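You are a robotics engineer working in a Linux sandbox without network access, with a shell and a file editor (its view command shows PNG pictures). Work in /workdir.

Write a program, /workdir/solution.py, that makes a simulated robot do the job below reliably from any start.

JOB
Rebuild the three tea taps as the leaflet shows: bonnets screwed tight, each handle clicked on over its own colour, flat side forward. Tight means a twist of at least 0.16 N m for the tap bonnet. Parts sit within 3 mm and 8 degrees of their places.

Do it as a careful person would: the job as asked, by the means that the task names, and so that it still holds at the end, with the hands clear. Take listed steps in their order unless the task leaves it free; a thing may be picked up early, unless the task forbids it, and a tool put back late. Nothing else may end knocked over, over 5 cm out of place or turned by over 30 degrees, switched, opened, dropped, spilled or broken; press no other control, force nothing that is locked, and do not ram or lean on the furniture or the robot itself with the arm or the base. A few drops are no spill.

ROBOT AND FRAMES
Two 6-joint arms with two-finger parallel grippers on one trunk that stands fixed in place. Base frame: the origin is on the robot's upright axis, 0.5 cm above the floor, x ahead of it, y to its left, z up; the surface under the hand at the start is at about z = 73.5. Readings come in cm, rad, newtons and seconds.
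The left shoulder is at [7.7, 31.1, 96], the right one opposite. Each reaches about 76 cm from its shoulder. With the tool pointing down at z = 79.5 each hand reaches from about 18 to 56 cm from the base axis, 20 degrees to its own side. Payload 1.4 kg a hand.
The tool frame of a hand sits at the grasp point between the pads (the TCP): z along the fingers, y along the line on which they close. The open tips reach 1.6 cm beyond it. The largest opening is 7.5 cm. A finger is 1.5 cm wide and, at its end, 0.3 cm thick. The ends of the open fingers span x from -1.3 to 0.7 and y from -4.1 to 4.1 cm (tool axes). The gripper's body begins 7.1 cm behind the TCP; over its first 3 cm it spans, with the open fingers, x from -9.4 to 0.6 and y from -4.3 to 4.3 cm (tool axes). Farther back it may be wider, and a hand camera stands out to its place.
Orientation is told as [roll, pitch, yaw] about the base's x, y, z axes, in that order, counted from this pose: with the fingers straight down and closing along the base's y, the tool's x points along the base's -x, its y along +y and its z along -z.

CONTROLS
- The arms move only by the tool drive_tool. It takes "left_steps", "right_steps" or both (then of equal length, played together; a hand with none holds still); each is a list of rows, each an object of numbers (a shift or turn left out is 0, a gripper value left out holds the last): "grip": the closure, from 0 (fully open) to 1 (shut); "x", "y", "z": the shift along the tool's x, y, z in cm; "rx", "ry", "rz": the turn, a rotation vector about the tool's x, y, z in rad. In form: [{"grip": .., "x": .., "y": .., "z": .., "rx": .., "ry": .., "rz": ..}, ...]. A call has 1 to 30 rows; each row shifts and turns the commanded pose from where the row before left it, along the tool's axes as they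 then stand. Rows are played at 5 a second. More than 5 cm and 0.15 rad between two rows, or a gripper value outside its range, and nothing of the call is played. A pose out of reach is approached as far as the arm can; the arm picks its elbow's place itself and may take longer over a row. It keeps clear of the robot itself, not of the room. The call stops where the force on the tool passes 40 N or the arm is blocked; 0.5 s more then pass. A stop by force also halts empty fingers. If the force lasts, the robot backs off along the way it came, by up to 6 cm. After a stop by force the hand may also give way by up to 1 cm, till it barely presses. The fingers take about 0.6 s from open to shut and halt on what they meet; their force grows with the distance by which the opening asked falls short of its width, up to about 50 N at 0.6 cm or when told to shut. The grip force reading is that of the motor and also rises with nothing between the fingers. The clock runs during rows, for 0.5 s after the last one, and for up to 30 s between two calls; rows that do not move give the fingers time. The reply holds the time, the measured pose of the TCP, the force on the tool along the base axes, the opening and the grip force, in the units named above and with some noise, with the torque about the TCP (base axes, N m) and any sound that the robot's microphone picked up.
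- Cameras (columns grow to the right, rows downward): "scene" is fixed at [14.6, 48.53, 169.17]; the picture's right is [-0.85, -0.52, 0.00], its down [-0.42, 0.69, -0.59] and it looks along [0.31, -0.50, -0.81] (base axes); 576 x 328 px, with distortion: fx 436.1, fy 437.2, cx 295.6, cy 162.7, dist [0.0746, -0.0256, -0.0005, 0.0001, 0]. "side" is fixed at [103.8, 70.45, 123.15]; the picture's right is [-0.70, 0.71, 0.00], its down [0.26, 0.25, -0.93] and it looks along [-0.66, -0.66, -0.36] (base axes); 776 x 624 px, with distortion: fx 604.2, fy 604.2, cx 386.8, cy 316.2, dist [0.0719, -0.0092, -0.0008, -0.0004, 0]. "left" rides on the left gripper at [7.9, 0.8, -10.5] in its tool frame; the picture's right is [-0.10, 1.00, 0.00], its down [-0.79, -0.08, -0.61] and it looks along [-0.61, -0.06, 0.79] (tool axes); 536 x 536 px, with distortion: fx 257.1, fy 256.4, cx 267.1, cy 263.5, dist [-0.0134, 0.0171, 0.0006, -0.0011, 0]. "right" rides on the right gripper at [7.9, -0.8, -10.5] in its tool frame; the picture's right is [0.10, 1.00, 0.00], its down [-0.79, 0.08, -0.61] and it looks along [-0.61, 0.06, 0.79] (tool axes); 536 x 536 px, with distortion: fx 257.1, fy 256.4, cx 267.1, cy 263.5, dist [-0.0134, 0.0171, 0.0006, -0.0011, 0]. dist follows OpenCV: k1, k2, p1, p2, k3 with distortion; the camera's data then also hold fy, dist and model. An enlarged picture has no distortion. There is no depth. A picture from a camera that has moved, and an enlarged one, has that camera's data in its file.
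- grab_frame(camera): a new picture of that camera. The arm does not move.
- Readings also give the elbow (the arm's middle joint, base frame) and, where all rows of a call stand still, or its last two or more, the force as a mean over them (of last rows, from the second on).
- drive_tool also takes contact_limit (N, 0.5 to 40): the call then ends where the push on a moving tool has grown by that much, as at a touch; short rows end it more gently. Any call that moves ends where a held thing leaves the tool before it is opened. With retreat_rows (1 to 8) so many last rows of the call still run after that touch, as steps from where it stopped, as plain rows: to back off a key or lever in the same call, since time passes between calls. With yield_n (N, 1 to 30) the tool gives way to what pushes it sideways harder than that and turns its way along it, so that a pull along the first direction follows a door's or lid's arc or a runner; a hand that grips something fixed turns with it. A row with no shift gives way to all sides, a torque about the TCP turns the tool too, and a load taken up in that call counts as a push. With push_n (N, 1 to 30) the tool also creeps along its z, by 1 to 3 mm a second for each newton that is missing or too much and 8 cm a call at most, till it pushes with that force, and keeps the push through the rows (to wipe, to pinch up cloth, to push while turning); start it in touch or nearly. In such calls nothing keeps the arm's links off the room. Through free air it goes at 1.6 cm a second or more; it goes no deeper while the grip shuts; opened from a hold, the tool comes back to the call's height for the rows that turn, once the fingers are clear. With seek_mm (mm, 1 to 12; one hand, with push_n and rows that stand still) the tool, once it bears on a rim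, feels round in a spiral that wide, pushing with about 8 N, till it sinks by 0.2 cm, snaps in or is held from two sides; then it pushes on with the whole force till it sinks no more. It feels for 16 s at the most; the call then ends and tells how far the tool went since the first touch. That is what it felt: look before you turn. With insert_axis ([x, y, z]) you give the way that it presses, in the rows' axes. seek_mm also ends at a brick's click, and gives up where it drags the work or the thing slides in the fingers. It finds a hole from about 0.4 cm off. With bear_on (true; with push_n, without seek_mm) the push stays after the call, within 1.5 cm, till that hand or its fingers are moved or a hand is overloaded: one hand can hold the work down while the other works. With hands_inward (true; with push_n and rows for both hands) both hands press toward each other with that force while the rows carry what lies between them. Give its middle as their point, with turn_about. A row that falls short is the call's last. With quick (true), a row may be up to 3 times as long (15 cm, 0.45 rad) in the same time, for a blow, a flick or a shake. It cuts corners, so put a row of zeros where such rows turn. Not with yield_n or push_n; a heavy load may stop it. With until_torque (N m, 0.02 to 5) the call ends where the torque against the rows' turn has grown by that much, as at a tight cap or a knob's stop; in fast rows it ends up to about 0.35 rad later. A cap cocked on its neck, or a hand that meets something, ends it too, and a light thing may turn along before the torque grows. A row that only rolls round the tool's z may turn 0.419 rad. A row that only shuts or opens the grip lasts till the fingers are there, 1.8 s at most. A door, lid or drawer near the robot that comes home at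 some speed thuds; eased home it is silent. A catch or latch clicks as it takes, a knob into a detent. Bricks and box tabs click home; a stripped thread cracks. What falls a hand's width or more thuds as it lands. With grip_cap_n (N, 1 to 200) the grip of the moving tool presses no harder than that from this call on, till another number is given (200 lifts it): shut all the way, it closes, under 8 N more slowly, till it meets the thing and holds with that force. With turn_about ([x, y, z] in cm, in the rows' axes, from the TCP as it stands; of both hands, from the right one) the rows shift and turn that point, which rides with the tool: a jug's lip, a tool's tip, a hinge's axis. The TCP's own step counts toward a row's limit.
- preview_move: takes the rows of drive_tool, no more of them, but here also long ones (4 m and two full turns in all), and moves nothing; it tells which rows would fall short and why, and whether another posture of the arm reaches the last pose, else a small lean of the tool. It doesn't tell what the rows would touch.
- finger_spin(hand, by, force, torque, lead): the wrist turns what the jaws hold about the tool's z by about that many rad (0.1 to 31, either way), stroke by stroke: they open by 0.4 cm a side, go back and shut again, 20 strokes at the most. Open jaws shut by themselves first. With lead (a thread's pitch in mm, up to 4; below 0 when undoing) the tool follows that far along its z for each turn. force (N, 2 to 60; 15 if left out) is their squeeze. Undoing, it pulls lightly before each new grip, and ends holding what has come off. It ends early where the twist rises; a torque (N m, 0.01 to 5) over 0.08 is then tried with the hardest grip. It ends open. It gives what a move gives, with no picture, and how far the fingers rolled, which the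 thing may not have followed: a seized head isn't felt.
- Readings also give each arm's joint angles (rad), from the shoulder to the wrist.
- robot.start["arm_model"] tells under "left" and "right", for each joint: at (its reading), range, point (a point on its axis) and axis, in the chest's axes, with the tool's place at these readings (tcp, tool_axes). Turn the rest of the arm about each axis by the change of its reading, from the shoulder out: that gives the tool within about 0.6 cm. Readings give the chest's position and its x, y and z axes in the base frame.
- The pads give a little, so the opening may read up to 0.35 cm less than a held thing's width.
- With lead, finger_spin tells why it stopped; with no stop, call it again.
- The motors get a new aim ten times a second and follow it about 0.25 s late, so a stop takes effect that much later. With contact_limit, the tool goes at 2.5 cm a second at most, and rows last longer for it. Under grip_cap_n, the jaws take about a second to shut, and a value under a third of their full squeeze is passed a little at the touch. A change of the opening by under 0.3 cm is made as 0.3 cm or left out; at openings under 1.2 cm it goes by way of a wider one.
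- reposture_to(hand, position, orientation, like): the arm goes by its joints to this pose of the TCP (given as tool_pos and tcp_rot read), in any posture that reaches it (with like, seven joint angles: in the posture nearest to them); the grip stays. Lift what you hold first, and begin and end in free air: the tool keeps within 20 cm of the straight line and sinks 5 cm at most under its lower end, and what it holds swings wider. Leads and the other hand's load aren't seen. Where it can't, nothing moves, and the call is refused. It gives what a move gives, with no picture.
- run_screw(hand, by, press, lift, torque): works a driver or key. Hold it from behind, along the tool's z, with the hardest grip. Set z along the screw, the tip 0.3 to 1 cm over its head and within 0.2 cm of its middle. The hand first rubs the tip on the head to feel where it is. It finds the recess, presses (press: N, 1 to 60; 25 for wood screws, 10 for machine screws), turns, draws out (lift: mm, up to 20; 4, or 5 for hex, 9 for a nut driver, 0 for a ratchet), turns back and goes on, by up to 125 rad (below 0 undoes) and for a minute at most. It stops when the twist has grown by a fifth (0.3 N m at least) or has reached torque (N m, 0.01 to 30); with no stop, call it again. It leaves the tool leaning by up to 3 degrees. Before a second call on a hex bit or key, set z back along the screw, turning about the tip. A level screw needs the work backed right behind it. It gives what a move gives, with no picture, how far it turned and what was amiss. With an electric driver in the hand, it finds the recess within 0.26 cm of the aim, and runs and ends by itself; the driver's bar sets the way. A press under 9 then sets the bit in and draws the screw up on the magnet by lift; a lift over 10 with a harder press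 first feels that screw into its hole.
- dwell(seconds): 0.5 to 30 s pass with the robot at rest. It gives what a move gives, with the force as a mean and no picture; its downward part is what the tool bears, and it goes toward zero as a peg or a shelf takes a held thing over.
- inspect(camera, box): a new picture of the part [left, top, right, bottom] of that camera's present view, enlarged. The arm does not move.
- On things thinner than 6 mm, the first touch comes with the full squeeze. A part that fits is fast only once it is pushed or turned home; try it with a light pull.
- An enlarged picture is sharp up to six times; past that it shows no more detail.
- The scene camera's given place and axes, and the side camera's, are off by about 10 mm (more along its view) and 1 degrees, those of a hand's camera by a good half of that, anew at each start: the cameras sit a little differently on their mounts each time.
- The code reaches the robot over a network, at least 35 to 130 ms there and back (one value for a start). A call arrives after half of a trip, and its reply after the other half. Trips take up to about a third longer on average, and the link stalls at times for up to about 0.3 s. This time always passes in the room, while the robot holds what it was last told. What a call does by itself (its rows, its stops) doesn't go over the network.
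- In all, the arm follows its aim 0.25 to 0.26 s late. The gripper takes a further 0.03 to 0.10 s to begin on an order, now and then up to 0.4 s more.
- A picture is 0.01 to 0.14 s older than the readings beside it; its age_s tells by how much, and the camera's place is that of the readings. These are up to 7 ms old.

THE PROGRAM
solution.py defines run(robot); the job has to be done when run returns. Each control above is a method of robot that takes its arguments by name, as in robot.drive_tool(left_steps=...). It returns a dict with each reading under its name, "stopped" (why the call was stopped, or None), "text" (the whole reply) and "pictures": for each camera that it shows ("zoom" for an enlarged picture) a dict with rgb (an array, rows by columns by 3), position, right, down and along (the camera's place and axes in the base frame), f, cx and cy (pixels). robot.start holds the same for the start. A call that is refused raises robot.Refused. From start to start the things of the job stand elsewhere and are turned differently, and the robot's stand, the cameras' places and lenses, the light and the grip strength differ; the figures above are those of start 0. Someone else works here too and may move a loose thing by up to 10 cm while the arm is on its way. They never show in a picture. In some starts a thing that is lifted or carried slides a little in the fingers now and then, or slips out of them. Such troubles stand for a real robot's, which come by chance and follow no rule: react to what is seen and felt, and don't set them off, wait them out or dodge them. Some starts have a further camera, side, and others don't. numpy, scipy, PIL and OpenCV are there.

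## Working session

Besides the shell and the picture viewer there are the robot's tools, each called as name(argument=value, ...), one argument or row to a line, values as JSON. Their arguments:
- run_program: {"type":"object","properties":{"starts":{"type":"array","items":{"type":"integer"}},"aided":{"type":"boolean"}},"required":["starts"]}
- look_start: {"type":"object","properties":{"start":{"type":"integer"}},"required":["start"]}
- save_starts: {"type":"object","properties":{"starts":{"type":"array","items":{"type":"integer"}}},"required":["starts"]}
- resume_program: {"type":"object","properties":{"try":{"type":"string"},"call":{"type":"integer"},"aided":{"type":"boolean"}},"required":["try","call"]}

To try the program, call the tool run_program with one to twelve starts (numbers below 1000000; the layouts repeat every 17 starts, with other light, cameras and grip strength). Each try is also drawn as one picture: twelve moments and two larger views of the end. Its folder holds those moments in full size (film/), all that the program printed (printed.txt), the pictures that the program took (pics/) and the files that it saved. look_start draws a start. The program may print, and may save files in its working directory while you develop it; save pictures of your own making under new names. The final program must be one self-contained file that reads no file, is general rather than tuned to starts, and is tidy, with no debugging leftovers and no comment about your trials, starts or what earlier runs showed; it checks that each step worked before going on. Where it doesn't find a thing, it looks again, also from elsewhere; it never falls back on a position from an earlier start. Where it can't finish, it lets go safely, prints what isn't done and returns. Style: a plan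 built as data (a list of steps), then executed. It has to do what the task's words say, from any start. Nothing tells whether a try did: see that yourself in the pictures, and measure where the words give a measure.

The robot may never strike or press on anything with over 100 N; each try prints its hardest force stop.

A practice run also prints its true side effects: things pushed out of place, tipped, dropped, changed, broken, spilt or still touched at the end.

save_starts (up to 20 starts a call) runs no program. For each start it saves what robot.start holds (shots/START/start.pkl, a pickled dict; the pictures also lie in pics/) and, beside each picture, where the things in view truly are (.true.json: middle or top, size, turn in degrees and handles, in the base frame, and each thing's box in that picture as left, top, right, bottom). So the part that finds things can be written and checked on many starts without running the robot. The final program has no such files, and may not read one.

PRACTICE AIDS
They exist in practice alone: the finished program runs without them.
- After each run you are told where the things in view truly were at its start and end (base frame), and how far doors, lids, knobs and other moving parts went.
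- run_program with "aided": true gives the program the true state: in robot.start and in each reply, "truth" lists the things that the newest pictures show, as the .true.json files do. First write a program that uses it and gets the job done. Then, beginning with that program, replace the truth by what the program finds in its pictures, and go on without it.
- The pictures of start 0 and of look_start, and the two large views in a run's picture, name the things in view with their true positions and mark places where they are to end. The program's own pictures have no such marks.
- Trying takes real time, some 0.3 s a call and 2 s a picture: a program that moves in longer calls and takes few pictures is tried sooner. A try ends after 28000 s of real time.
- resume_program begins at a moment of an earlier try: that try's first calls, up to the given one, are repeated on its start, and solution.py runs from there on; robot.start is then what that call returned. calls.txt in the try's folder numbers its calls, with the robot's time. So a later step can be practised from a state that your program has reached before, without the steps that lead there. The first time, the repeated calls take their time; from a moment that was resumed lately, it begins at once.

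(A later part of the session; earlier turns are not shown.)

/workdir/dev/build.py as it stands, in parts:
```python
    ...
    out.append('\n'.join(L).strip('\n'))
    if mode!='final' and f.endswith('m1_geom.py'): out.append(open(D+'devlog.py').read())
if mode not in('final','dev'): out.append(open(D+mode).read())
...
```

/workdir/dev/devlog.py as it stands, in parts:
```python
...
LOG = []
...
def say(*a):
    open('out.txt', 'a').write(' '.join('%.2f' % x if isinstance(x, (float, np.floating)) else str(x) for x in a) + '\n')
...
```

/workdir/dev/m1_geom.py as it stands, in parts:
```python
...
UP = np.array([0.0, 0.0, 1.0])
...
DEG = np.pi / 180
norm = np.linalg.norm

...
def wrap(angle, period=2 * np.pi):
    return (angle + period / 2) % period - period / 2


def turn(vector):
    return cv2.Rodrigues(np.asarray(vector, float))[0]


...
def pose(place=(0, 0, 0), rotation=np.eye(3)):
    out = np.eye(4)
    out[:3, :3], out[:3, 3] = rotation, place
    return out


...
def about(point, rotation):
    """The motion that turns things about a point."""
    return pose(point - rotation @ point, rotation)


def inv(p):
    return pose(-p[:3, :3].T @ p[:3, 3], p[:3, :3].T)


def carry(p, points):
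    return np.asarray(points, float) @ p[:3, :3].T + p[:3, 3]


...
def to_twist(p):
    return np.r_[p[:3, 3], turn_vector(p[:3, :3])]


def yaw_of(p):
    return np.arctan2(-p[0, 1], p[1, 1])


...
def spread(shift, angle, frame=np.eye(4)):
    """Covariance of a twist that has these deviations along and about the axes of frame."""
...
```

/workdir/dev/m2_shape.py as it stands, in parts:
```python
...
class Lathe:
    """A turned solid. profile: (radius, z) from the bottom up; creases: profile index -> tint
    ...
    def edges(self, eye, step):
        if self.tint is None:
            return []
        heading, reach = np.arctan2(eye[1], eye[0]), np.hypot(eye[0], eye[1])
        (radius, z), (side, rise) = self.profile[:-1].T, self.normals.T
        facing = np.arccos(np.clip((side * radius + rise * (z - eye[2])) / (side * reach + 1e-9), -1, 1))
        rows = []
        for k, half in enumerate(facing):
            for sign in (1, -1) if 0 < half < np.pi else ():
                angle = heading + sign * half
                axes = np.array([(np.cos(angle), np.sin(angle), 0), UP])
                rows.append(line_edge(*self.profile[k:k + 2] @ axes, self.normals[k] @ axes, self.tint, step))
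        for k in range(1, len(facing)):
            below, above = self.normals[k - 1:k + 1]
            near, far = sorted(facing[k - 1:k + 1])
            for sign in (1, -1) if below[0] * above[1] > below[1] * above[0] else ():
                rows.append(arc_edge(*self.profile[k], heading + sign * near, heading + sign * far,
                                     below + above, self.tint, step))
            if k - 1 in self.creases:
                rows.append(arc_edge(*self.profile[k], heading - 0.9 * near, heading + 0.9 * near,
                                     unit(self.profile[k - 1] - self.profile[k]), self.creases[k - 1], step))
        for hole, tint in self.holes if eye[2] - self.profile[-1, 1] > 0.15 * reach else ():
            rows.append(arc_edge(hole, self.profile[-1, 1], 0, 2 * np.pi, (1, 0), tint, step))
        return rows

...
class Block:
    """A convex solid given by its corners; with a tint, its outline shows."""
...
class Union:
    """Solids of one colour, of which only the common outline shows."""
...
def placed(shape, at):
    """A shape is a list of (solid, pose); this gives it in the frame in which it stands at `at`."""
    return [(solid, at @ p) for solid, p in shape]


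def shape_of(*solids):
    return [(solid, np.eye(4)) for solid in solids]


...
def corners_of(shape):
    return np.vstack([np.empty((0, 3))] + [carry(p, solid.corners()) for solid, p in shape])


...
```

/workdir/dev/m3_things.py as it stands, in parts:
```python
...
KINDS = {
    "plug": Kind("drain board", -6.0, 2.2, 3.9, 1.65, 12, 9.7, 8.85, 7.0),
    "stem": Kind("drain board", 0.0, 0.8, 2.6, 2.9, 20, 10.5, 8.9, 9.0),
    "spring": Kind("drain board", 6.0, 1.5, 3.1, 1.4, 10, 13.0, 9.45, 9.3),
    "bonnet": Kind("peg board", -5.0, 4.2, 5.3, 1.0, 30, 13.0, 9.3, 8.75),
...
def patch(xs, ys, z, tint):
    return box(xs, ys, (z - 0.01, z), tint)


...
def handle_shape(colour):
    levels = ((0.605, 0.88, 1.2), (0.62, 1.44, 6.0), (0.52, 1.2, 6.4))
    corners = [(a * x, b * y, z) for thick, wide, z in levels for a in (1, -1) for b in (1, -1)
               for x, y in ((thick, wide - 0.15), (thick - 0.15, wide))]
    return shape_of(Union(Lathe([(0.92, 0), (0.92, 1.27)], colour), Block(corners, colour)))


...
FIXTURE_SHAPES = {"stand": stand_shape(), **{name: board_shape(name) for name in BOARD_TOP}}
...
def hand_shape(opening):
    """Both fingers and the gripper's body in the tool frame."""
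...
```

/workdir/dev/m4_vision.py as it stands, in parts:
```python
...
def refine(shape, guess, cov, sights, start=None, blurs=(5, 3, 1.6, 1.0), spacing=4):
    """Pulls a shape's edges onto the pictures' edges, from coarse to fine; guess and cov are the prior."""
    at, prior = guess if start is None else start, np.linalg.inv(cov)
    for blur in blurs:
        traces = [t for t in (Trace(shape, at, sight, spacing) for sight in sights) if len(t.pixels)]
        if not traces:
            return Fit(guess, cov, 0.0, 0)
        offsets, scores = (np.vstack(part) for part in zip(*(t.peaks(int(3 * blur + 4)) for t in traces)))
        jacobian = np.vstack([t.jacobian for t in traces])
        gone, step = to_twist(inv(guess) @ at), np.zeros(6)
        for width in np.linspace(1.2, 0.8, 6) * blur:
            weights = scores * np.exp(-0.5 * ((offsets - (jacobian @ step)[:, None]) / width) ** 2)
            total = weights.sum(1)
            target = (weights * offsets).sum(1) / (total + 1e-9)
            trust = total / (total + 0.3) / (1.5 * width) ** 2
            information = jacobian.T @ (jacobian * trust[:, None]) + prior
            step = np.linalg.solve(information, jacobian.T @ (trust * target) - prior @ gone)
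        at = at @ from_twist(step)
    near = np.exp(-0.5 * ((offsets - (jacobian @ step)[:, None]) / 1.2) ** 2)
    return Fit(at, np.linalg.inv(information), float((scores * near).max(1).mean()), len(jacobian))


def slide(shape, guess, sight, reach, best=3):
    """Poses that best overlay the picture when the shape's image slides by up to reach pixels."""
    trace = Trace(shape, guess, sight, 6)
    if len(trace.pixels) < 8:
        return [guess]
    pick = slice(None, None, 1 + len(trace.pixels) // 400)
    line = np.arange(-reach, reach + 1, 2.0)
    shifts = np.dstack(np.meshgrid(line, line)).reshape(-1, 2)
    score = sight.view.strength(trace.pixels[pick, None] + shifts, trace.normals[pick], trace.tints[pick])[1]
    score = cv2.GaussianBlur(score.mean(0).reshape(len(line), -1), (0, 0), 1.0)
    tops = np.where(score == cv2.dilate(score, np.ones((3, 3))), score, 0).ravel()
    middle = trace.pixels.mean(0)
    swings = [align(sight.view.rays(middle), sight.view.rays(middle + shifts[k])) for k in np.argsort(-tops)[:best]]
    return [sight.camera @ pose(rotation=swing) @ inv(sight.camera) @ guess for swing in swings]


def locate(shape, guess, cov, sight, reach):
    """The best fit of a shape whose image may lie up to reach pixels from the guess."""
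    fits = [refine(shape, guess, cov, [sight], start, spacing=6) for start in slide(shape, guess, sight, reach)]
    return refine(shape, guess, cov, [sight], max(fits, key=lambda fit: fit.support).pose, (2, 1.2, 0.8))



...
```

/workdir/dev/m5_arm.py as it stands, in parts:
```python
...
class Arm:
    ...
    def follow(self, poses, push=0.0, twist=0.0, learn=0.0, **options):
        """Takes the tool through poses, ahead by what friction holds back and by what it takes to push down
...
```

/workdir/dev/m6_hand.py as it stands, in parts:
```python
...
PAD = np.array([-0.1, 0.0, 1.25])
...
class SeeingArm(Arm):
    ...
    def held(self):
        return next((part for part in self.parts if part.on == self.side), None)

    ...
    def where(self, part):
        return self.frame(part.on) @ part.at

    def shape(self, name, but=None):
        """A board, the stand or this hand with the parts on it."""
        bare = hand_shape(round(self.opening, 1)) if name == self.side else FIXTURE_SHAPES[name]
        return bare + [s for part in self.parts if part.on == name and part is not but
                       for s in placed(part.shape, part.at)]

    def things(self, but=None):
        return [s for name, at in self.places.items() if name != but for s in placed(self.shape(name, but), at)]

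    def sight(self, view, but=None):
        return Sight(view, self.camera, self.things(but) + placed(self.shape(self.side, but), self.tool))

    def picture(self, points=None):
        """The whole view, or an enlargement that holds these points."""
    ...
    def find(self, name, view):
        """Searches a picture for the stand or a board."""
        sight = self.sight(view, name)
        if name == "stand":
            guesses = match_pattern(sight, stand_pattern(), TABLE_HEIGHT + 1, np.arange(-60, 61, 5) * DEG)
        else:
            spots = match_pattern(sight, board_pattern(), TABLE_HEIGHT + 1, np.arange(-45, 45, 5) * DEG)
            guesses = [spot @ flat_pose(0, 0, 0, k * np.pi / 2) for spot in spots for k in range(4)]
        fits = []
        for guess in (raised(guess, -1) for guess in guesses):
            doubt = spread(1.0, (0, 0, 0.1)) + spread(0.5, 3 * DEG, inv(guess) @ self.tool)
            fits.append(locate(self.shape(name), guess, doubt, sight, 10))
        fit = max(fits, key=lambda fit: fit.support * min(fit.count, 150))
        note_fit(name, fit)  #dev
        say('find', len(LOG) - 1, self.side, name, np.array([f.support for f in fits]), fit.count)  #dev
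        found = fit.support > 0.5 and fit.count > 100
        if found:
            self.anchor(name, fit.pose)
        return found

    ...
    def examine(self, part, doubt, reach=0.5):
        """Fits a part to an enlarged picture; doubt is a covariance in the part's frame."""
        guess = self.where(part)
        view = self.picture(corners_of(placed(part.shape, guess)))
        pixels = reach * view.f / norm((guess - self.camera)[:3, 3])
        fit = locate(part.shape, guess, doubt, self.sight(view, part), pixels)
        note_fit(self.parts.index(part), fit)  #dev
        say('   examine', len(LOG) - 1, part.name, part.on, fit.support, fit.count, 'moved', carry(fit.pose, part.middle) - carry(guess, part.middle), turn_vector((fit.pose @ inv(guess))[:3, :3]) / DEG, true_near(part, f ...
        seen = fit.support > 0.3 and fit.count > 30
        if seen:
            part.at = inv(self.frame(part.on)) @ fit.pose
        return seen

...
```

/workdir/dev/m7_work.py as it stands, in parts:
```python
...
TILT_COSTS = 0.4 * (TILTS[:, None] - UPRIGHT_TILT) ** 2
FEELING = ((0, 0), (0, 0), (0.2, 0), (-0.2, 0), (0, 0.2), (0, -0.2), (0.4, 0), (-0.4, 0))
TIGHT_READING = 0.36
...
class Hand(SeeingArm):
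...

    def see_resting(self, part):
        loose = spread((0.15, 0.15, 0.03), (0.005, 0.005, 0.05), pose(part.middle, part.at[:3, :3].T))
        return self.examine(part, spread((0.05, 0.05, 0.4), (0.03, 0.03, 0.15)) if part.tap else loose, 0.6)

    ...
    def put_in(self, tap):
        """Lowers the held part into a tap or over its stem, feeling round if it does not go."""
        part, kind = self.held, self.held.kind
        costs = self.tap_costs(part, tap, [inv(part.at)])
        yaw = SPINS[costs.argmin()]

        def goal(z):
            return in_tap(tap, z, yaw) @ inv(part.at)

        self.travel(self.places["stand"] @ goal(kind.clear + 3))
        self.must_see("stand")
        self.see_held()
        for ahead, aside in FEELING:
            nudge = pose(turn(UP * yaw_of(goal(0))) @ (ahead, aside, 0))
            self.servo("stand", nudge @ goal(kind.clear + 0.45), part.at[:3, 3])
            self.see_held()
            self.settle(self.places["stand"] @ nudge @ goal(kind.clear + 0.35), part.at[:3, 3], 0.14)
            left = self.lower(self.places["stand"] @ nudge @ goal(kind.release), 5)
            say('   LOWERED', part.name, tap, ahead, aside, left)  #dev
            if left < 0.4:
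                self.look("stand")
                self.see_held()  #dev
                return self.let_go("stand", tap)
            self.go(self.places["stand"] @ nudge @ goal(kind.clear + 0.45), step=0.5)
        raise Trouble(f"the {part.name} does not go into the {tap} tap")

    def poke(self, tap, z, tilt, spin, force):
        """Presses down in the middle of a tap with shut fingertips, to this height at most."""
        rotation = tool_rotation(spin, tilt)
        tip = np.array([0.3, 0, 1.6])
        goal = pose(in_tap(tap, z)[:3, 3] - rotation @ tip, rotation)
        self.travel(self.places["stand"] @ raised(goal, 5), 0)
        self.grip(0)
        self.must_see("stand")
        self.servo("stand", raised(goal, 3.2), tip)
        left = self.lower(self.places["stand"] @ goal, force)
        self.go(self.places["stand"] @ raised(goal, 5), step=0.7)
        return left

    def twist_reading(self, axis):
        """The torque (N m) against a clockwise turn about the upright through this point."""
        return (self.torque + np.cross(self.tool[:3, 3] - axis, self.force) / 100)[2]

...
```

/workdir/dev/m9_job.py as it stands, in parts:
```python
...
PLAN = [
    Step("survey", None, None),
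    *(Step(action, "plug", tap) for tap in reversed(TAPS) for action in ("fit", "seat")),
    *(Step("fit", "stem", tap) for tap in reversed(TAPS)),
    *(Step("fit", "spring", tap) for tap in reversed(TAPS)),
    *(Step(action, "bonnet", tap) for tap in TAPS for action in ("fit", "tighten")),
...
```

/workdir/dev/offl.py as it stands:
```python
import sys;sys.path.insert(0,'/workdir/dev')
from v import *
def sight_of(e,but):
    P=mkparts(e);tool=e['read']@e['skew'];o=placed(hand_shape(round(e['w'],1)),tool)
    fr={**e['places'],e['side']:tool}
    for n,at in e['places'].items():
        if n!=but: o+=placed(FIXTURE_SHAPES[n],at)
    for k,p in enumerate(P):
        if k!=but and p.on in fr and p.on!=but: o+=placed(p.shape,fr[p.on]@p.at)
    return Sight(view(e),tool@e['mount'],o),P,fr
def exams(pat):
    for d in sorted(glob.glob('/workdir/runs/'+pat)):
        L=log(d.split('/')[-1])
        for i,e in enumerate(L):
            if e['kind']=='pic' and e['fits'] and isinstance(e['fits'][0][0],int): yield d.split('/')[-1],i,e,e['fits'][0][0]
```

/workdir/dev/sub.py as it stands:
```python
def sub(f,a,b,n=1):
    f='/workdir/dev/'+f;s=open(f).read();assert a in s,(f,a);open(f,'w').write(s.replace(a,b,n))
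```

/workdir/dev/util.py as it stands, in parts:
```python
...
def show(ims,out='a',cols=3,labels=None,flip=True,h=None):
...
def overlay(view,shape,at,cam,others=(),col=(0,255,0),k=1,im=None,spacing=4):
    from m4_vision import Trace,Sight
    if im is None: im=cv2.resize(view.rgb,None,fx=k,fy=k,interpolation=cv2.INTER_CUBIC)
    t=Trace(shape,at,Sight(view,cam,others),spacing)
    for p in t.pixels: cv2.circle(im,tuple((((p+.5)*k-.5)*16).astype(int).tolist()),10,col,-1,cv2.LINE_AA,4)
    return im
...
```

View /workdir/tmp/a.png

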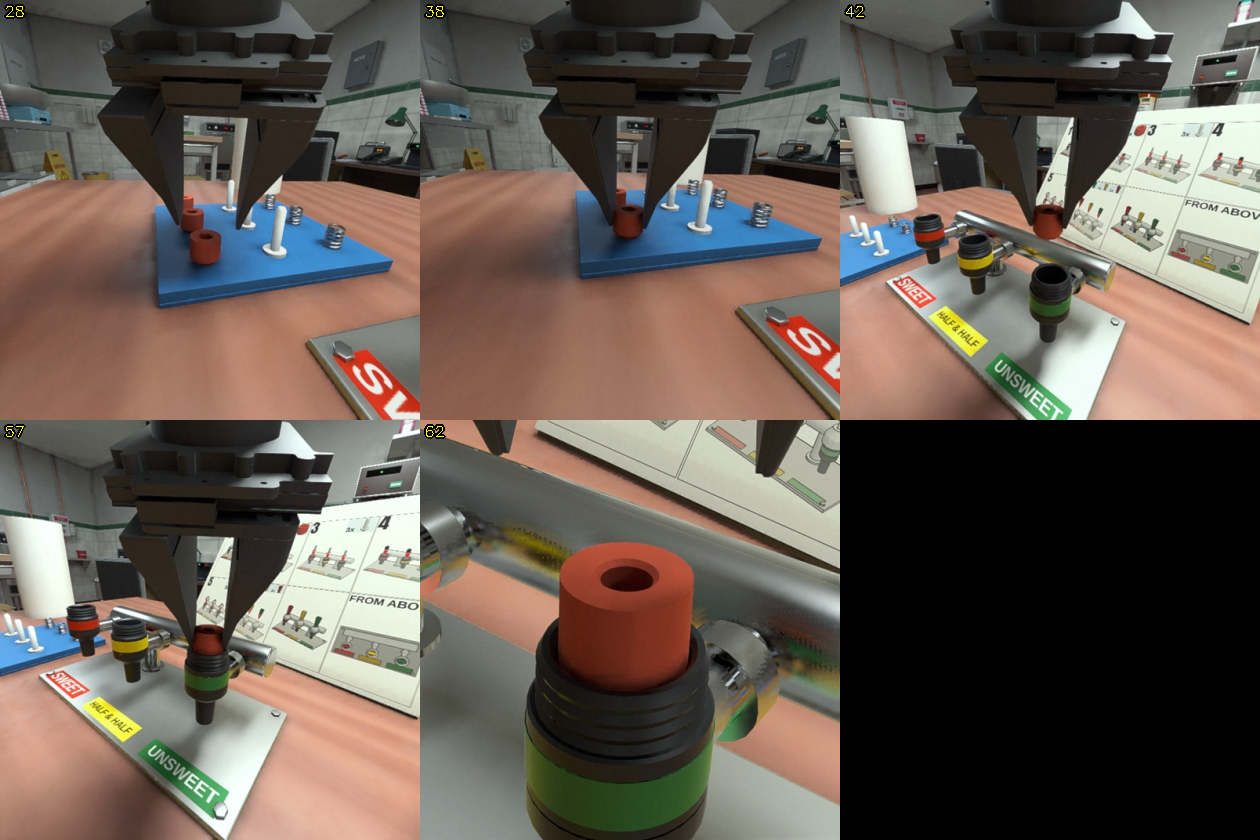

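```bash
cd /workdir && python3 dev/brief.py '011_start0' '011_start1[25]' '011_start34' +'fit plug' +stem +spring +'fit bonnet' +'fit handle'| cut -c1-330
```

```text
== 011_start0
21 fit plug green: FETCH right 2 [38. 50.] .50 e.59 e.43 e.44 e.44 LOWERED plug green 0 0 .31 e.44 e.57 NOW [.06 -9.51 9.14] .46 -19.96
199 fit plug yellow: FETCH left 0 [28. -10.] .44 e.64 e.36 e.37 e.37 LOWERED plug yellow 0 0 .38 e.39 e.66 NOW [.03 .03 9.2 ] .35 -30.03
398 fit plug red: FETCH left 1 [23. -20.] .23 e.66 e.42 e.39 e.49 LOWERED plug red 0 0 .07 e.40 e.09 NOW False [. 9.5 8.85] .00 -10.02
434 fit stem yellow: FETCH left 3 [33. -10.] .29 e.80 e.79 e.72 e.75 LOWERED stem yellow 0 0 -.05 e.76 e.83 NOW [-.03 .03 9.04] 1.78 -29.89
474 fit stem red: FETCH left 4 [28. -20.] .18 e.80 e.79 e.68 e.75 LOWERED stem red 0 0 .05 e.77 e.80 NOW [.01 9.57 9.12] 1.98 -10.08
514 fit spring yellow: FETCH left 6 [33. -10.] .29 e.56 e.55 e.59 e.52 LOWERED spring yellow 0 0 -.15 e.47 e.26 NOW False [. . 9.38] .00 -29.93 TROUBLE 558 the spring did not stay in the yellow tap
559 fit spring yellow #1: LOST spring [-. . 9.38] SCENE 573 FETCH left 7 [33. -10.] .31 e.56 e.54 e.59 e.52 LOWERED spring yellow 0 0 1.69 e.46 LOWERED spring yellow 0 0 1.63 e.48 LOWERED spring yellow .20 0 1.59 e.47 LOWERED spring yellow -.20 0 2.15 e.49 LOWERED spring yellow 0 .20 1.97 e.53 LOWERED spring yellow 0 -.20 1.55 e
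780 fit spring red: FETCH left 8 [28. -20.] .20 e.56 e.58 e.62 e.59 LOWERED spring red 0 0 .06 e.46 e.52 NOW [.05 9.52 9.35] 1.09 -19.46
821 fit bonnet red: FETCH right 9 [33. -30.] .38 e.59 e.55 e.52 e.52 LOWERED bonnet red 0 0 .03 e.48 e.51 NOW [-.01 9.47 9.42] .25 70.01
1021 fit bonnet yellow: FETCH right 10 [23. -30.] .21 e.51 e.58 e.48 e.49 LOWERED bonnet yellow 0 0 .07 e.49 e.41 NOW [-.02 -.02 9.41] .32 59.93
1239 fit handle red: FETCH right 13 [38. .] .57 e.64 e.47 e.57 e.53 LOWERED handle red 0 0 1.33 e.54 LOWERED handle red 0 0 .10 e.52 e.62 NOW [.02 9.53 11.96] .54 19.46
1333 fit handle yellow: FETCH right 14 [38. .] .41 e.65 e.52 e.63 e.66 LOWERED handle yellow 0 0 -.02 e.67 e.67 NOW [.02 .01 11.91] .58 11.34
== 011_start12
22 fit plug green: FETCH left 1 [43. -30.] .55 e.71 e.44 e.44 e.46 LOWERED plug green 0 0 .40 e.41 LOWERED plug green 0 0 .44 e.42 LOWERED plug green .20 0 .45 e.39 LOWERED plug green -.20 0 .53 e.37 LOWERED plug green 0 .20 .37 e.41 e.61 NOW [.07 -9.45 9.22] .72 -19.96
348 fit plug yellow: FETCH left 0 [33. -20.] .34 e.65 e.45 e.42 e.42 LOWERED plug yellow 0 0 .31 e.44 e.66 NOW [.01 .06 9.27] .15 -29.98
574 fit plug red: FETCH left 2 [23. -30.] .20 e.59 e.37 e.39 e.43 LOWERED plug red 0 0 .27 e.42 e.64 NOW [. 9.53 9.28] .19 .03
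== 011_start15
21 fit plug green: FETCH left 0 [43. 40.] .56 e.60 e.38 e.50 e.54 LOWERED plug green 0 0 .35 e.53 e.65 NOW [-.01 -9.53 9.23] .67 -89.95
215 fit plug yellow: FETCH left 1 [28. 30.] .29 e.58 e.36 e.42 e.40 LOWERED plug yellow 0 0 .30 e.42 e.63 NOW [.01 .05 9.27] .61 -69.88
417 fit plug red: FETCH left 2 [18. 20.] .14 e.60 e.38 e.35 e.41 LOWERED plug red 0 0 -.03 e.40 e.36 NOW [-.1 9.57 7.95] 2.86 -50.04
465 fit stem green: FETCH left 3 [43. 40.] .37 e.79 e.73 e.71 e.70 LOWERED stem green 0 0 .59 e.69 LOWERED stem green 0 0 .55 e.70 LOWERED stem green .20 0 .40 e.69 LOWERED stem green -.20 0 .39 e.61 e.77 NOW [-.06 -9.45 9.3 ] 2.62 -89.97
571 fit stem red: FETCH left 4 [23. 30.] .12 e.77 e.78 e.56 e.76 LOWERED stem red 0 0 .07 e.83 e.78 NOW [-.01 9.56 9.12] 1.95 -59.89
610 fit spring green: FETCH left 6 [43. 30.] .39 e.50 e.49 e.52 e.50 LOWERED spring green 0 0 3.84 e.53 LOWERED spring green 0 0 3.87 e.55 LOWERED spring green .20 0 3.90 e.56 LOWERED spring green -.20 0 .06 e.51 e.36 NOW [-.03 -9.49 9.51] 3.03 -91.62
699 fit spring red: FETCH left 7 [23. 20.] .12 e.54 e.56 e.59 e.57 LOWERED spring red 0 0 -.03 e.45 e.54 NOW [-.1 9.52 9.08] 1.18 -53.56
743 fit bonnet red: FETCH right 10 [38. .] .45 e.51 e.54 e.52 e.53 LOWERED bonnet red 0 0 -.08 e.46 LOOK781=0.44 e.47 NOW [-.02 9.47 9.46] .66 39.93
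927 fit bonnet green: FETCH right 11 [23. -10.] .12 e.53 e.56 e.45 e.44 LOWERED bonnet green 0 0 -.04 e.43 e.47 NOW [-.02 -9.48 9.39] .21 29.96
1122 fit handle red: FETCH right 13 [43. .] .57 e.70 e.53 e.63 e.63 LOWERED handle red 0 0 .17 e.61 e.73 NOW [-.05 9.5 11.99] .29 22.97
1194 fit handle green: FETCH right 12 [38. .] .19 e.62 e.49 e.49 e.47 LOWERED handle green 0 0 .04 e.51 e.61 NOW [.08 -9.46 11.92] .06 12.05
== 011_start34
21 fit plug green: FETCH right 2 [38. 50.] .51 e.62 e.40 e.44 e.45 LOWERED plug green 0 0 .27 e.44 e.58 NOW [.02 -9.47 9.18] .24 -19.91
219 fit plug yellow: FETCH left 0 [28. -10.] .44 e.65 e.38 e.31 e.43 LOWERED plug yellow 0 0 .19 e.41 e.63 NOW [-.03 -.05 9.26] .50 -30.16
404 fit plug red: FETCH left 1 [23. -20.] .23 e.65 e.41 e.31 e.45 LOWERED plug red 0 0 .25 e.40 e.60 NOW [.02 9.54 9.21] .45 -10.06
```

```bash
cd /workdir && mkdir -p dev/old/r011 && cp dev/m*.py dev/old/r011/ && cat > /tmp/e1.py <<'EOF'
import sys;sys.path.insert(0,'/workdir/dev')
from sub import sub
sub('m1_geom.py','''def inv(p):
    return pose(-p[:3, :3].T @ p[:3, 3], p[:3, :3].T)


''','')
sub('m1_geom.py','norm = np.linalg.norm','norm, inv = np.linalg.norm, np.linalg.inv')
sub('m4_vision.py','np.linalg.inv(','inv(',5)
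sub('m4_vision.py','''    fits = [refine(shape, guess, cov, [sight], start, spacing=6) for start in slide(shape, guess, sight, reach)]
    return refine(shape, guess, cov, [sight], max(fits, key=lambda fit: fit.support).pose, (2, 1.2, 0.8))

''','''    def merit(fit):
        gone = to_twist(inv(guess) @ fit.pose)
        return fit.support - 0.015 * np.sqrt(gone @ inv(cov) @ gone)

    fits = [refine(shape, guess, cov, [sight], start, spacing=6) for start in [guess, *slide(shape, guess, sight, reach)]]
    return refine(shape, guess, cov, [sight], max(fits, key=merit).pose, (2, 1.2, 0.8))
''')
sub('m4_vision.py','''        return [guess]
    pick''','''        return []
    pick''')
sub('m3_things.py','''    return shape_of(Union(Lathe([(0.92, 0), (0.92, 1.27)], colour), Block(corners, colour)))''',
'''    return shape_of(Union(Lathe([(0.92, 0), (0.92, 1.27)], colour), Block(corners, colour)),
                    patch((-0.55, 0.55), (-1.15, 1.15), 6.4, "any"))''')
sub('m6_hand.py','''        guess = self.where(part)
        view = self.picture(corners_of(placed(part.shape, guess)))
        pixels = reach * view.f / norm((guess - self.camera)[:3, 3])
        fit = locate(part.shape, guess, doubt, self.sight(view, part), pixels)''','''        guess, shape = self.where(part), part.shape
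        if part is self.held and part.name == "plug":
            shape = placed(shape, inv(part.at) @ np.diag([1, self.opening / 2.3, 1, 1]) @ part.at)
        view = self.picture(corners_of(placed(shape, guess)))
        pixels = reach * view.f / norm((guess - self.camera)[:3, 3])
        fit = locate(shape, guess, doubt, self.sight(view, part), pixels)''')
sub('m6_hand.py','''    def things(self, but=None):
        return [s for name, at in self.places.items() if name != but for s in placed(self.shape(name, but), at)]
''','''    def things(self, but=None):
        return [s for name, at in self.places.items() for s in placed(self.shape(name, but), at)]
''')
sub('m6_hand.py','''        """A board, the stand or this hand with the parts on it."""
        bare = hand_shape(round(self.opening, 1)) if name == self.side else FIXTURE_SHAPES[name]
        return bare + [s for part in self.parts if part.on == name and part is not but
                       for s in placed(part.shape, part.at)]
''','''        """A board, the stand or this hand with the parts on it."""
        bare = hand_shape(round(self.opening, 1)) if name == self.side else FIXTURE_SHAPES[name]
        return (bare if name != but else []) + [s for part in self.parts if part.on == name and part is not but and (name != but or part.tap)
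                       for s in placed(part.shape, part.at)]

    def landmark(self, name):
        """The stand, or a board with the parts on it."""
        return FIXTURE_SHAPES[name] if name == "stand" else self.shape(name)
''')
sub('m6_hand.py','locate(self.shape(name),','locate(self.landmark(name),',3)
EOF
python3 /tmp/e1.py && cat > /tmp/t1.py <<'EOF'
import sys;sys.path.insert(0,'/workdir/dev')
from offl import *
from m6_hand import PAD
import collections
R=collections.defaultdict(list)
for d,i,e,k in exams('011_start[01]*'):
    s,P,fr=sight_of(e,k);p=P[k]
    if p.on!=e['side'] or p.name not in('plug','handle'): continue
    if len(R[p.name])>45: continue
    shape=p.shape
    if p.name=='plug': shape=placed(shape, inv(p.at) @ np.diag([1, e['w'] / 2.3, 1, 1]) @ p.at)
    pads = inv(p.at) @ pose(PAD)
    doubt = spread((0.05, 0.05, 0.05), (0.015, 0.06, 0.015), pads) + spread((0, 0, 0.2), 0)
    g=fr[p.on]@p.at
    f=locate(shape,g,doubt,s,0.7*s.view.f/norm((g-s.camera)[:3,3]))
    R[p.name].append((e['fits'][0][2],f.support,*(f.pose-e['fits'][0][1])[:3,3]))
for k,v in R.items(): v=np.array(v);print(k,len(v),v.mean(0),v.min(0),v.max(0))
EOF
OMP_NUM_THREADS=1 python3 /tmp/t1.py
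```

```text
plug 46 [ 0.416  0.402 -0.052  0.036  0.037] [ 0.359  0.29  -0.322 -0.108 -0.031] [0.535 0.557 0.119 0.143 0.153]
handle 37 [ 0.579  0.528 -0.052 -0.     0.004] [ 0.434  0.393 -0.664 -0.171 -0.176] [0.691 0.644 0.168 0.185 0.37 ]
```

```bash
cd /workdir && cat > /tmp/t1.py <<'EOF'
import sys;sys.path.insert(0,'/workdir/dev')
from offl import *
from m6_hand import PAD
import collections
R=collections.defaultdict(list);ims=[];lab=[]
n=collections.Counter()
for d,i,e,k in exams('011_start[01]*'):
    s,P,fr=sight_of(e,k);p=P[k]
    if p.on!=e['side'] or p.name not in('plug','handle'): continue
    n[p.name]+=1
    if n[p.name]%7!=2 or len(R[p.name])>3: continue
    shape=p.shape
    if p.name=='plug': shape=placed(shape, inv(p.at) @ np.diag([1, e['w'] / 2.3, 1, 1]) @ p.at)
    pads = inv(p.at) @ pose(PAD)
    doubt = spread((0.05, 0.05, 0.05), (0.015, 0.06, 0.015), pads) + spread((0, 0, 0.2), 0)
    g=fr[p.on]@p.at
    f=locate(shape,g,doubt,s,0.7*s.view.f/norm((g-s.camera)[:3,3]))
    R[p.name].append(1)
    ims.append(overlay(s.view,shape,f.pose,s.camera,s.others,spacing=7));lab.append('%s %d %.2f w%.2f'%(d[9:],i,f.support,e['w']))
show(ims,cols=4,labels=lab,h=400)
EOF
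OMP_NUM_THREADS=1 python3 /tmp/t1.py
```

```text
(no output)
```

View /workdir/tmp/a.png

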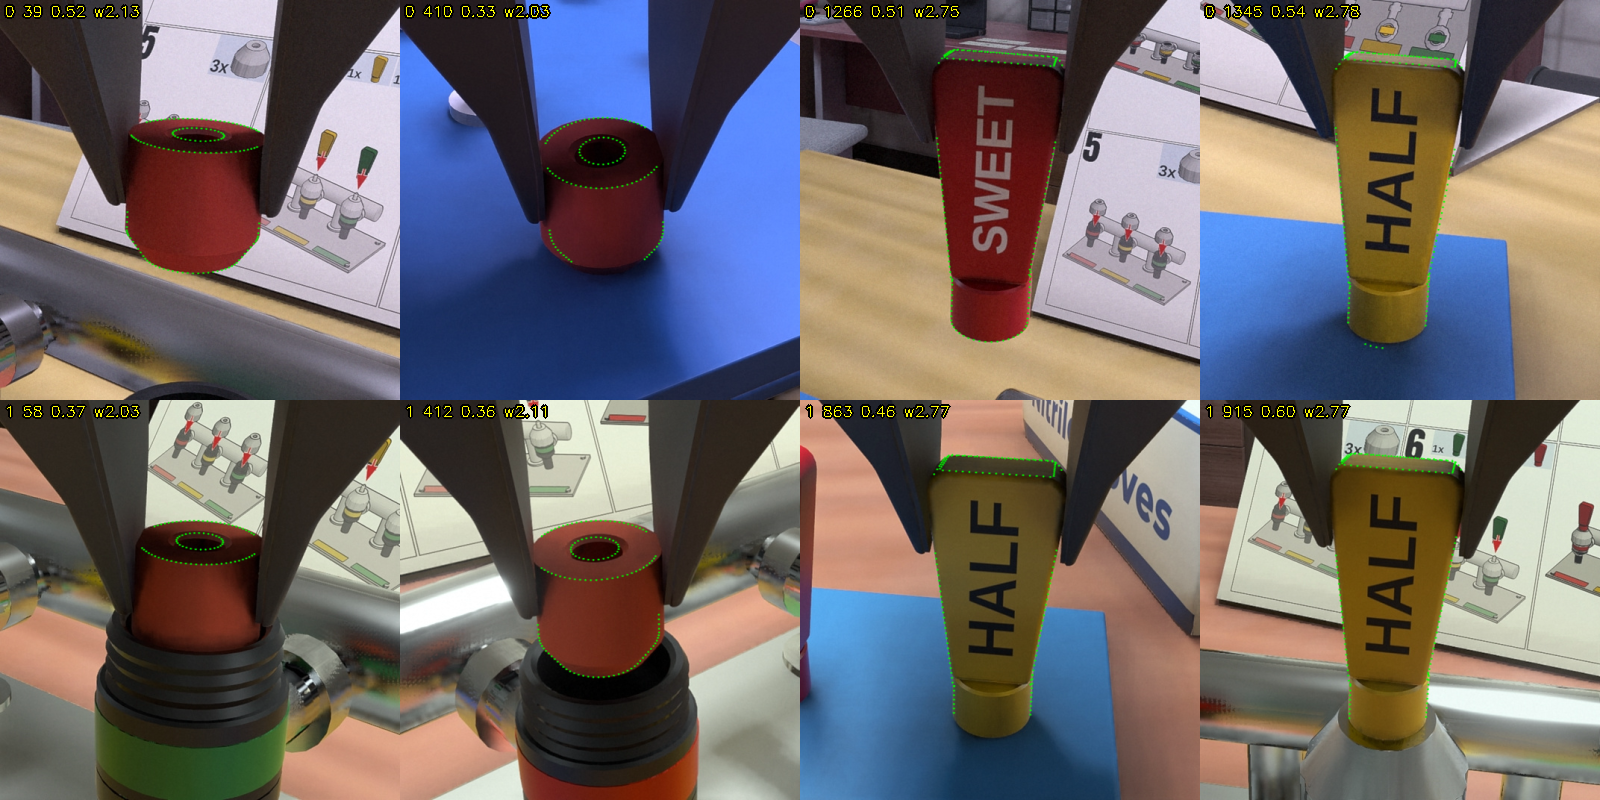

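```bash
cd /workdir && cat > /tmp/e2.py <<'EOF'
import sys,re;sys.path.insert(0,'/workdir/dev')
from sub import sub
s=open('/workdir/dev/m7_work.py').read()
a=s.index('    def poke(');b=s.index('    def twist_reading')
open('/workdir/dev/m7_work.py','w').write(s[:a]+s[b:])
sub('m7_work.py','''    def see_resting(self''','''    def wiggle(self, goal):
        """Twists the held part to and fro and leads it round a small circle, bearing on it lightly, till the
        tool is down at goal. Gives the height that is left."""
        axis = carry(goal, self.held.at[:3, 3])
        for quarter in range(12):
            left = (self.tool - goal)[2, 3]
            say('      wig', len(LOG) - 1, left, carry(self.tool, self.held.at[:3, 3]) - axis, wrap(yaw_of(self.tool) - yaw_of(goal)) / DEG, self.force, self.opening)  #dev
            if left < 0.2:
                break
            phases = (quarter + np.linspace(0, 1, 11)[1:]) * np.pi / 2
            self.follow([pose(0.12 * turn(UP * 5.3 * phase)[0]) @ about(axis, turn(UP * 25 * DEG * np.sin(phase))) @ goal
                         for phase in phases], push=0.25 * quarter)
        self.follow([self.tool])
        return (self.tool - goal)[2, 3]

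    def see_resting(self''')
sub('m7_work.py','''goal(kind.release), 5)
''','''goal(kind.release), 1)
            if 0.2 < left < 1.0:
                left = self.wiggle(self.places["stand"] @ nudge @ goal(kind.release))
''')
sub('m7_work.py','if left < 0.4:','if left < 0.3:')
sub('m7_work.py','FEELING = ((0, 0), (0, 0), (0.2, 0), (-0.2, 0), (0, 0.2), (0, -0.2), (0.4, 0), (-0.4, 0))','FEELING = ((0, 0), (0, 0), (0.2, 0), (-0.2, 0), (0, 0.2), (0, -0.2))')
sub('m3_things.py','1.65, 12, 9.7, 8.85, 7.0','1.8, 12, 9.7, 8.65, 7.0')
sub('m3_things.py','13.0, 9.45, 9.3','13.0, 10.5, 9.3')
EOF
python3 /tmp/e2.py && cat > dev/x3.py <<'EOF'
PLAN[:] = [s for s in PLAN if s.action == 'survey' or (s.action == 'fit' and s.part == 'plug')]
ATTEMPTS = 1
FEELING = FEELING[:2]
def dev_scene(job): pass
EOF
python3 dev/build.py x3.py
```

```text
(no output)
```

run_program(
  starts=[2,4,5,6],
  aided=true,
)

```text
start 2: the program ran to its end; ended at 129 s after 99 calls; force stops 0; side effects: tap cup0 is still touched; picture: runs/012_start2/film.png
truly, at the start (base frame, cm): rubber seat plug middle [45.9, 28.8, 75.9], turned -92.0 degrees; white stem middle [51.9, 28.6, 76.5], turned -92.0 degrees; steel spring middle [57.9, 28.5, 75.9], turned -92.0 degrees; rubber seat plug middle [45.7, 23.3, 75.9], turned -92.0 degrees; white stem middle [51.7, 23.1, 76.5], turned -92.0 degrees; steel spring middle [57.7, 23.0, 75.9], turned -92.0 degrees; rubber seat plug middle [45.6, 17.8, 75.9], turned -92.0 degrees; white stem middle [51.6, 17.6, 76.5], turned -92.0 degrees; steel spring middle [57.6, 17.5, 75.9], turned -92.0 degrees; tap bonnet middle [54.0, -26.3, 76.0], turned -103.0 degrees; red tap handle middle [62.0, -33.8, 77.7], turned -103.0 degrees;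 tap bonnet middle [52.7, -31.6, 76.0], turned -103.0 degrees; yellow tap handle middle [60.7, -39.1, 77.7], turned -103.0 degrees; tap bonnet middle [51.5, -37.0, 76.0], turned -103.0 degrees; green tap handle middle [63.2, -28.4, 77.7], turned -103.0 degrees; kitchen roll middle [62.8, 43.0, 85.2], turned -93.0 degrees
truly, at the end (base frame, cm): rubber seat plug middle [30.1, 33.3, 95.9], turned -89.0 degrees; white stem middle [51.9, 28.6, 76.5], turned -92.0 degrees; steel spring middle [57.9, 28.5, 75.9], turned -92.0 degrees; rubber seat plug middle [45.7, 23.3, 75.9], turned -92.0 degrees; white stem middle [51.7, 23.1, 76.5], turned -92.0 degrees; steel spring middle [57.7, 23.0, 75.9], turned -92.0 degrees; rubber seat plug middle [50.4, -16.0, 83.6], turned -139.0 degrees; white stem middle [51.6, 17.6, 76.5], turned -92.0 degrees; steel spring middle [57.6, 17.5, 75.9], turned -92.0 degrees; tap bonnet middle [54.0, -26.3, 76.0], turned -103.0 degrees; red tap handle middle [62.0, -33.8, 77.7], turned -103.0 degrees; tap bonnet middle [52.7, -31.6, 76.0], turned -103.0 degrees; yellow tap handle middle [60.7, -39.1, 77.7], turned -103.0 degrees; tap bonnet middle [51.5, -37.0, 76.0], turned -103.0 degrees; green tap handle middle [63.2, -28.4, 77.7], turned -103.0 degrees; blue drain board middle [51.7, 23.1, 74.3], turned -92.0 degrees
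the plug does not go into the yellow tap
Not done: 2

start 4: the program ran to its end; ended at 217 s after 169 calls; force stops 0; side effects: none; picture: runs/012_start4/film.png
truly, at the start (base frame, cm): rubber seat plug middle [44.4, 37.3, 76.7], turned -79.0 degrees; white stem middle [50.3, 38.4, 77.4], turned -79.0 degrees; steel spring middle [56.2, 39.6, 76.7], turned -79.0 degrees; rubber seat plug middle [45.5, 31.9, 76.7], turned -79.0 degrees; white stem middle [51.3, 33.0, 77.4], turned -79.0 degrees; steel spring middle [57.2, 34.2, 76.7], turned -79.0 degrees; rubber seat plug middle [46.5, 26.5, 76.7], turned -79.0 degrees; white stem middle [52.4, 27.6, 77.4], turned -79.0 degrees; steel spring middle [58.3, 28.8, 76.7], turned -79.0 degrees; tap bonnet middle [43.3, -18.2, 76.8], turned -71.0 degrees; red tap handle middle [54.0, -20.3, 78.5], turned -71.0 degrees; tap bonnet middle [45.1, -23.4, 76.8], turned -71.0 degrees; yellow tap handle middle [55.9, -25.5, 78.5], turned -71.0 degrees; tap bonnet middle [46.9, -28.6, 76.8], turned -71.0 degrees; green tap handle middle [52.2, -15.1, 78.5], turned -71.0 degrees; blue drain board middle [51.3, 33.0, 75.1], turned -79.0 degrees
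truly, at the end (base frame, cm): rubber seat plug middle [49.9, 13.9, 84.5], turned -114.0 degrees; white stem middle [50.3, 38.4, 77.4], turned -79.0 degrees; steel spring middle [56.2, 39.6, 76.7], turned -79.0 degrees; rubber seat plug middle [50.9, 4.4, 84.5], turned -79.0 degrees; white stem middle [51.3, 33.0, 77.4], turned -79.0 degrees; steel spring middle [57.2, 34.2, 76.7], turned -79.0 degrees; rubber seat plug middle [52.0, -5.0, 82.5], turned -88.0 degrees; white stem middle [52.4, 27.6, 77.4], turned -79.0 degrees; steel spring middle [58.3, 28.8, 76.7], turned -79.0 degrees; tap bonnet middle [43.3, -18.2, 76.8], turned -71.0 degrees; red tap handle middle [54.0, -20.3, 78.5], turned -71.0 degrees; tap bonnet middle [45.1, -23.4, 76.8], turned -71.0 degrees; yellow tap handle middle [55.9, -25.5, 78.5], turned -71.0 degrees; tap bonnet middle [46.9, -28.6, 76.8], turned -71.0 degrees; green tap handle middle [52.2, -15.1, 78.5], turned -71.0 degrees; blue drain board middle [51.3, 33.0, 75.1], turned -79.0 degrees
Not done: 0

start 5: the program ran to its end; ended at 164 s after 102 calls; force stops 0; side effects: tap cup2 is still touched; picture: runs/012_start5/film.png
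truly, at the start (base frame, cm): rubber seat plug middle [47.5, 31.9, 76.7], turned -85.0 degrees; white stem middle [53.5, 32.4, 77.3], turned -85.0 degrees; steel spring middle [59.5, 33.0, 76.7], turned -85.0 degrees; rubber seat plug middle [48.1, 26.4, 76.7], turned -85.0 degrees; white stem middle [54.0, 27.0, 77.3], turned -85.0 degrees; steel spring middle [60.0, 27.6, 76.7], turned -85.0 degrees; rubber seat plug middle [48.6, 20.9, 76.7], turned -85.0 degrees; white stem middle [54.6, 21.5, 77.3], turned -85.0 degrees; steel spring middle [60.5, 22.1, 76.7], turned -85.0 degrees; tap bonnet middle [42.3, -24.4, 76.8], turned -100.0 degrees; red tap handle middle [50.8, -31.4, 78.5], turned -100.0 degrees; tap bonnet middle [41.4, -29.8, 76.8], turned -100.0 degrees; yellow tap handle middle [49.8, -36.8, 78.5], turned -100.0 degrees; tap bonnet middle [40.5, -35.2, 76.8], turned -100.0 degrees; green tap handle middle [51.7, -26.0, 78.5], turned -100.0 degrees; kitchen roll middle [55.3, 48.6, 86.0], turned -87.0 degrees
truly, at the end (base frame, cm): rubber seat plug middle [47.5, 31.9, 76.7], turned -85.0 degrees; white stem middle [53.5, 32.4, 77.3], turned -85.0 degrees; steel spring middle [59.5, 33.0, 76.7], turned -85.0 degrees; rubber seat plug middle [48.1, 26.4, 76.7], turned -85.0 degrees; white stem middle [54.0, 27.0, 77.3], turned -85.0 degrees; steel spring middle [60.0, 27.6, 76.7], turned -85.0 degrees; rubber seat plug middle [31.1, 33.0, 96.9], turned -66.0 degrees; white stem middle [54.6, 21.5, 77.3], turned -85.0 degrees; steel spring middle [60.5, 22.1, 76.7], turned -85.0 degrees; tap bonnet middle [42.3, -24.4, 76.8], turned -100.0 degrees; red tap handle middle [50.8, -31.4, 78.5], turned -100.0 degrees; tap bonnet middle [41.4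, -29.8, 76.8], turned -100.0 degrees; yellow tap handle middle [49.8, -36.8, 78.5], turned -100.0 degrees; tap bonnet middle [40.5, -35.2, 76.8], turned -100.0 degrees; green tap handle middle [51.7, -26.0, 78.5], turned -100.0 degrees; blue peg board middle [46.3, -30.6, 75.4], turned -100.0 degrees
the plug does not go into the green tap
Not done: 3

start 6: the program ran to its end; ended at 172 s after 135 calls; force stops 0; side effects: none; picture: runs/012_start6/film.png
truly, at the start (base frame, cm): rubber seat plug middle [38.6, 32.7, 76.7], turned -70.0 degrees; white stem middle [44.3, 34.7, 77.3], turned -70.0 degrees; steel spring middle [49.9, 36.7, 76.7], turned -70.0 degrees; rubber seat plug middle [40.4, 27.5, 76.7], turned -70.0 degrees; white stem middle [46.1, 29.5, 77.3], turned -70.0 degrees; steel spring middle [51.7, 31.5, 76.7], turned -70.0 degrees; rubber seat plug middle [42.3, 22.3, 76.7], turned -70.0 degrees; white stem middle [47.9, 24.3, 77.3], turned -70.0 degrees; steel spring middle [53.6, 26.4, 76.7], turned -70.0 degrees; tap bonnet middle [44.8, -21.1, 76.8], turned -93.0 degrees; red tap handle middle [54.0, -27.0, 78.5], turned -93.0 degrees; tap bonnet middle [44.5, -26.6, 76.8], turned -93.0 degrees; yellow tap handle middle [53.8, -32.5, 78.5], turned -93.0 degrees; tap bonnet middle [44.3, -32.1, 76.8], turned -93.0 degrees; green tap handle middle [54.3, -21.5, 78.5], turned -93.0 degrees; kitchen roll middle [55.3, 50.3, 86.0], turned -87.0 degrees
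truly, at the end (base frame, cm): rubber seat plug middle [48.1, 9.4, 84.5], turned -93.0 degrees; white stem middle [44.3, 34.7, 77.3], turned -70.0 degrees; steel spring middle [49.9, 36.7, 76.7], turned -70.0 degrees; rubber seat plug middle [48.6, 0.0, 82.5], turned -88.0 degrees; white stem middle [46.1, 29.5, 77.3], turned -70.0 degrees; steel spring middle [51.7, 31.5, 76.7], turned -70.0 degrees; rubber seat plug middle [49.1, -9.6, 84.5], turned -73.0 degrees; white stem middle [47.9, 24.3, 77.3], turned -70.0 degrees; steel spring middle [53.6, 26.4, 76.7], turned -70.0 degrees; tap bonnet middle [44.8, -21.1, 76.8], turned -93.0 degrees; red tap handle middle [54.0, -27.0, 78.5], turned -93.0 degrees; tap bonnet middle [44.5, -26.6, 76.8], turned -93.0 degrees; yellow tap handle middle [53.8, -32.5, 78.5], turned -93.0 degrees; tap bonnet middle [44.3, -32.1, 76.8], turned -93.0 degrees; green tap handle middle [54.3, -21.5, 78.5], turned -93.0 degrees; blue drain board middle [46.1, 29.5, 75.1], turned -70.0 degrees
Not done: 0
```

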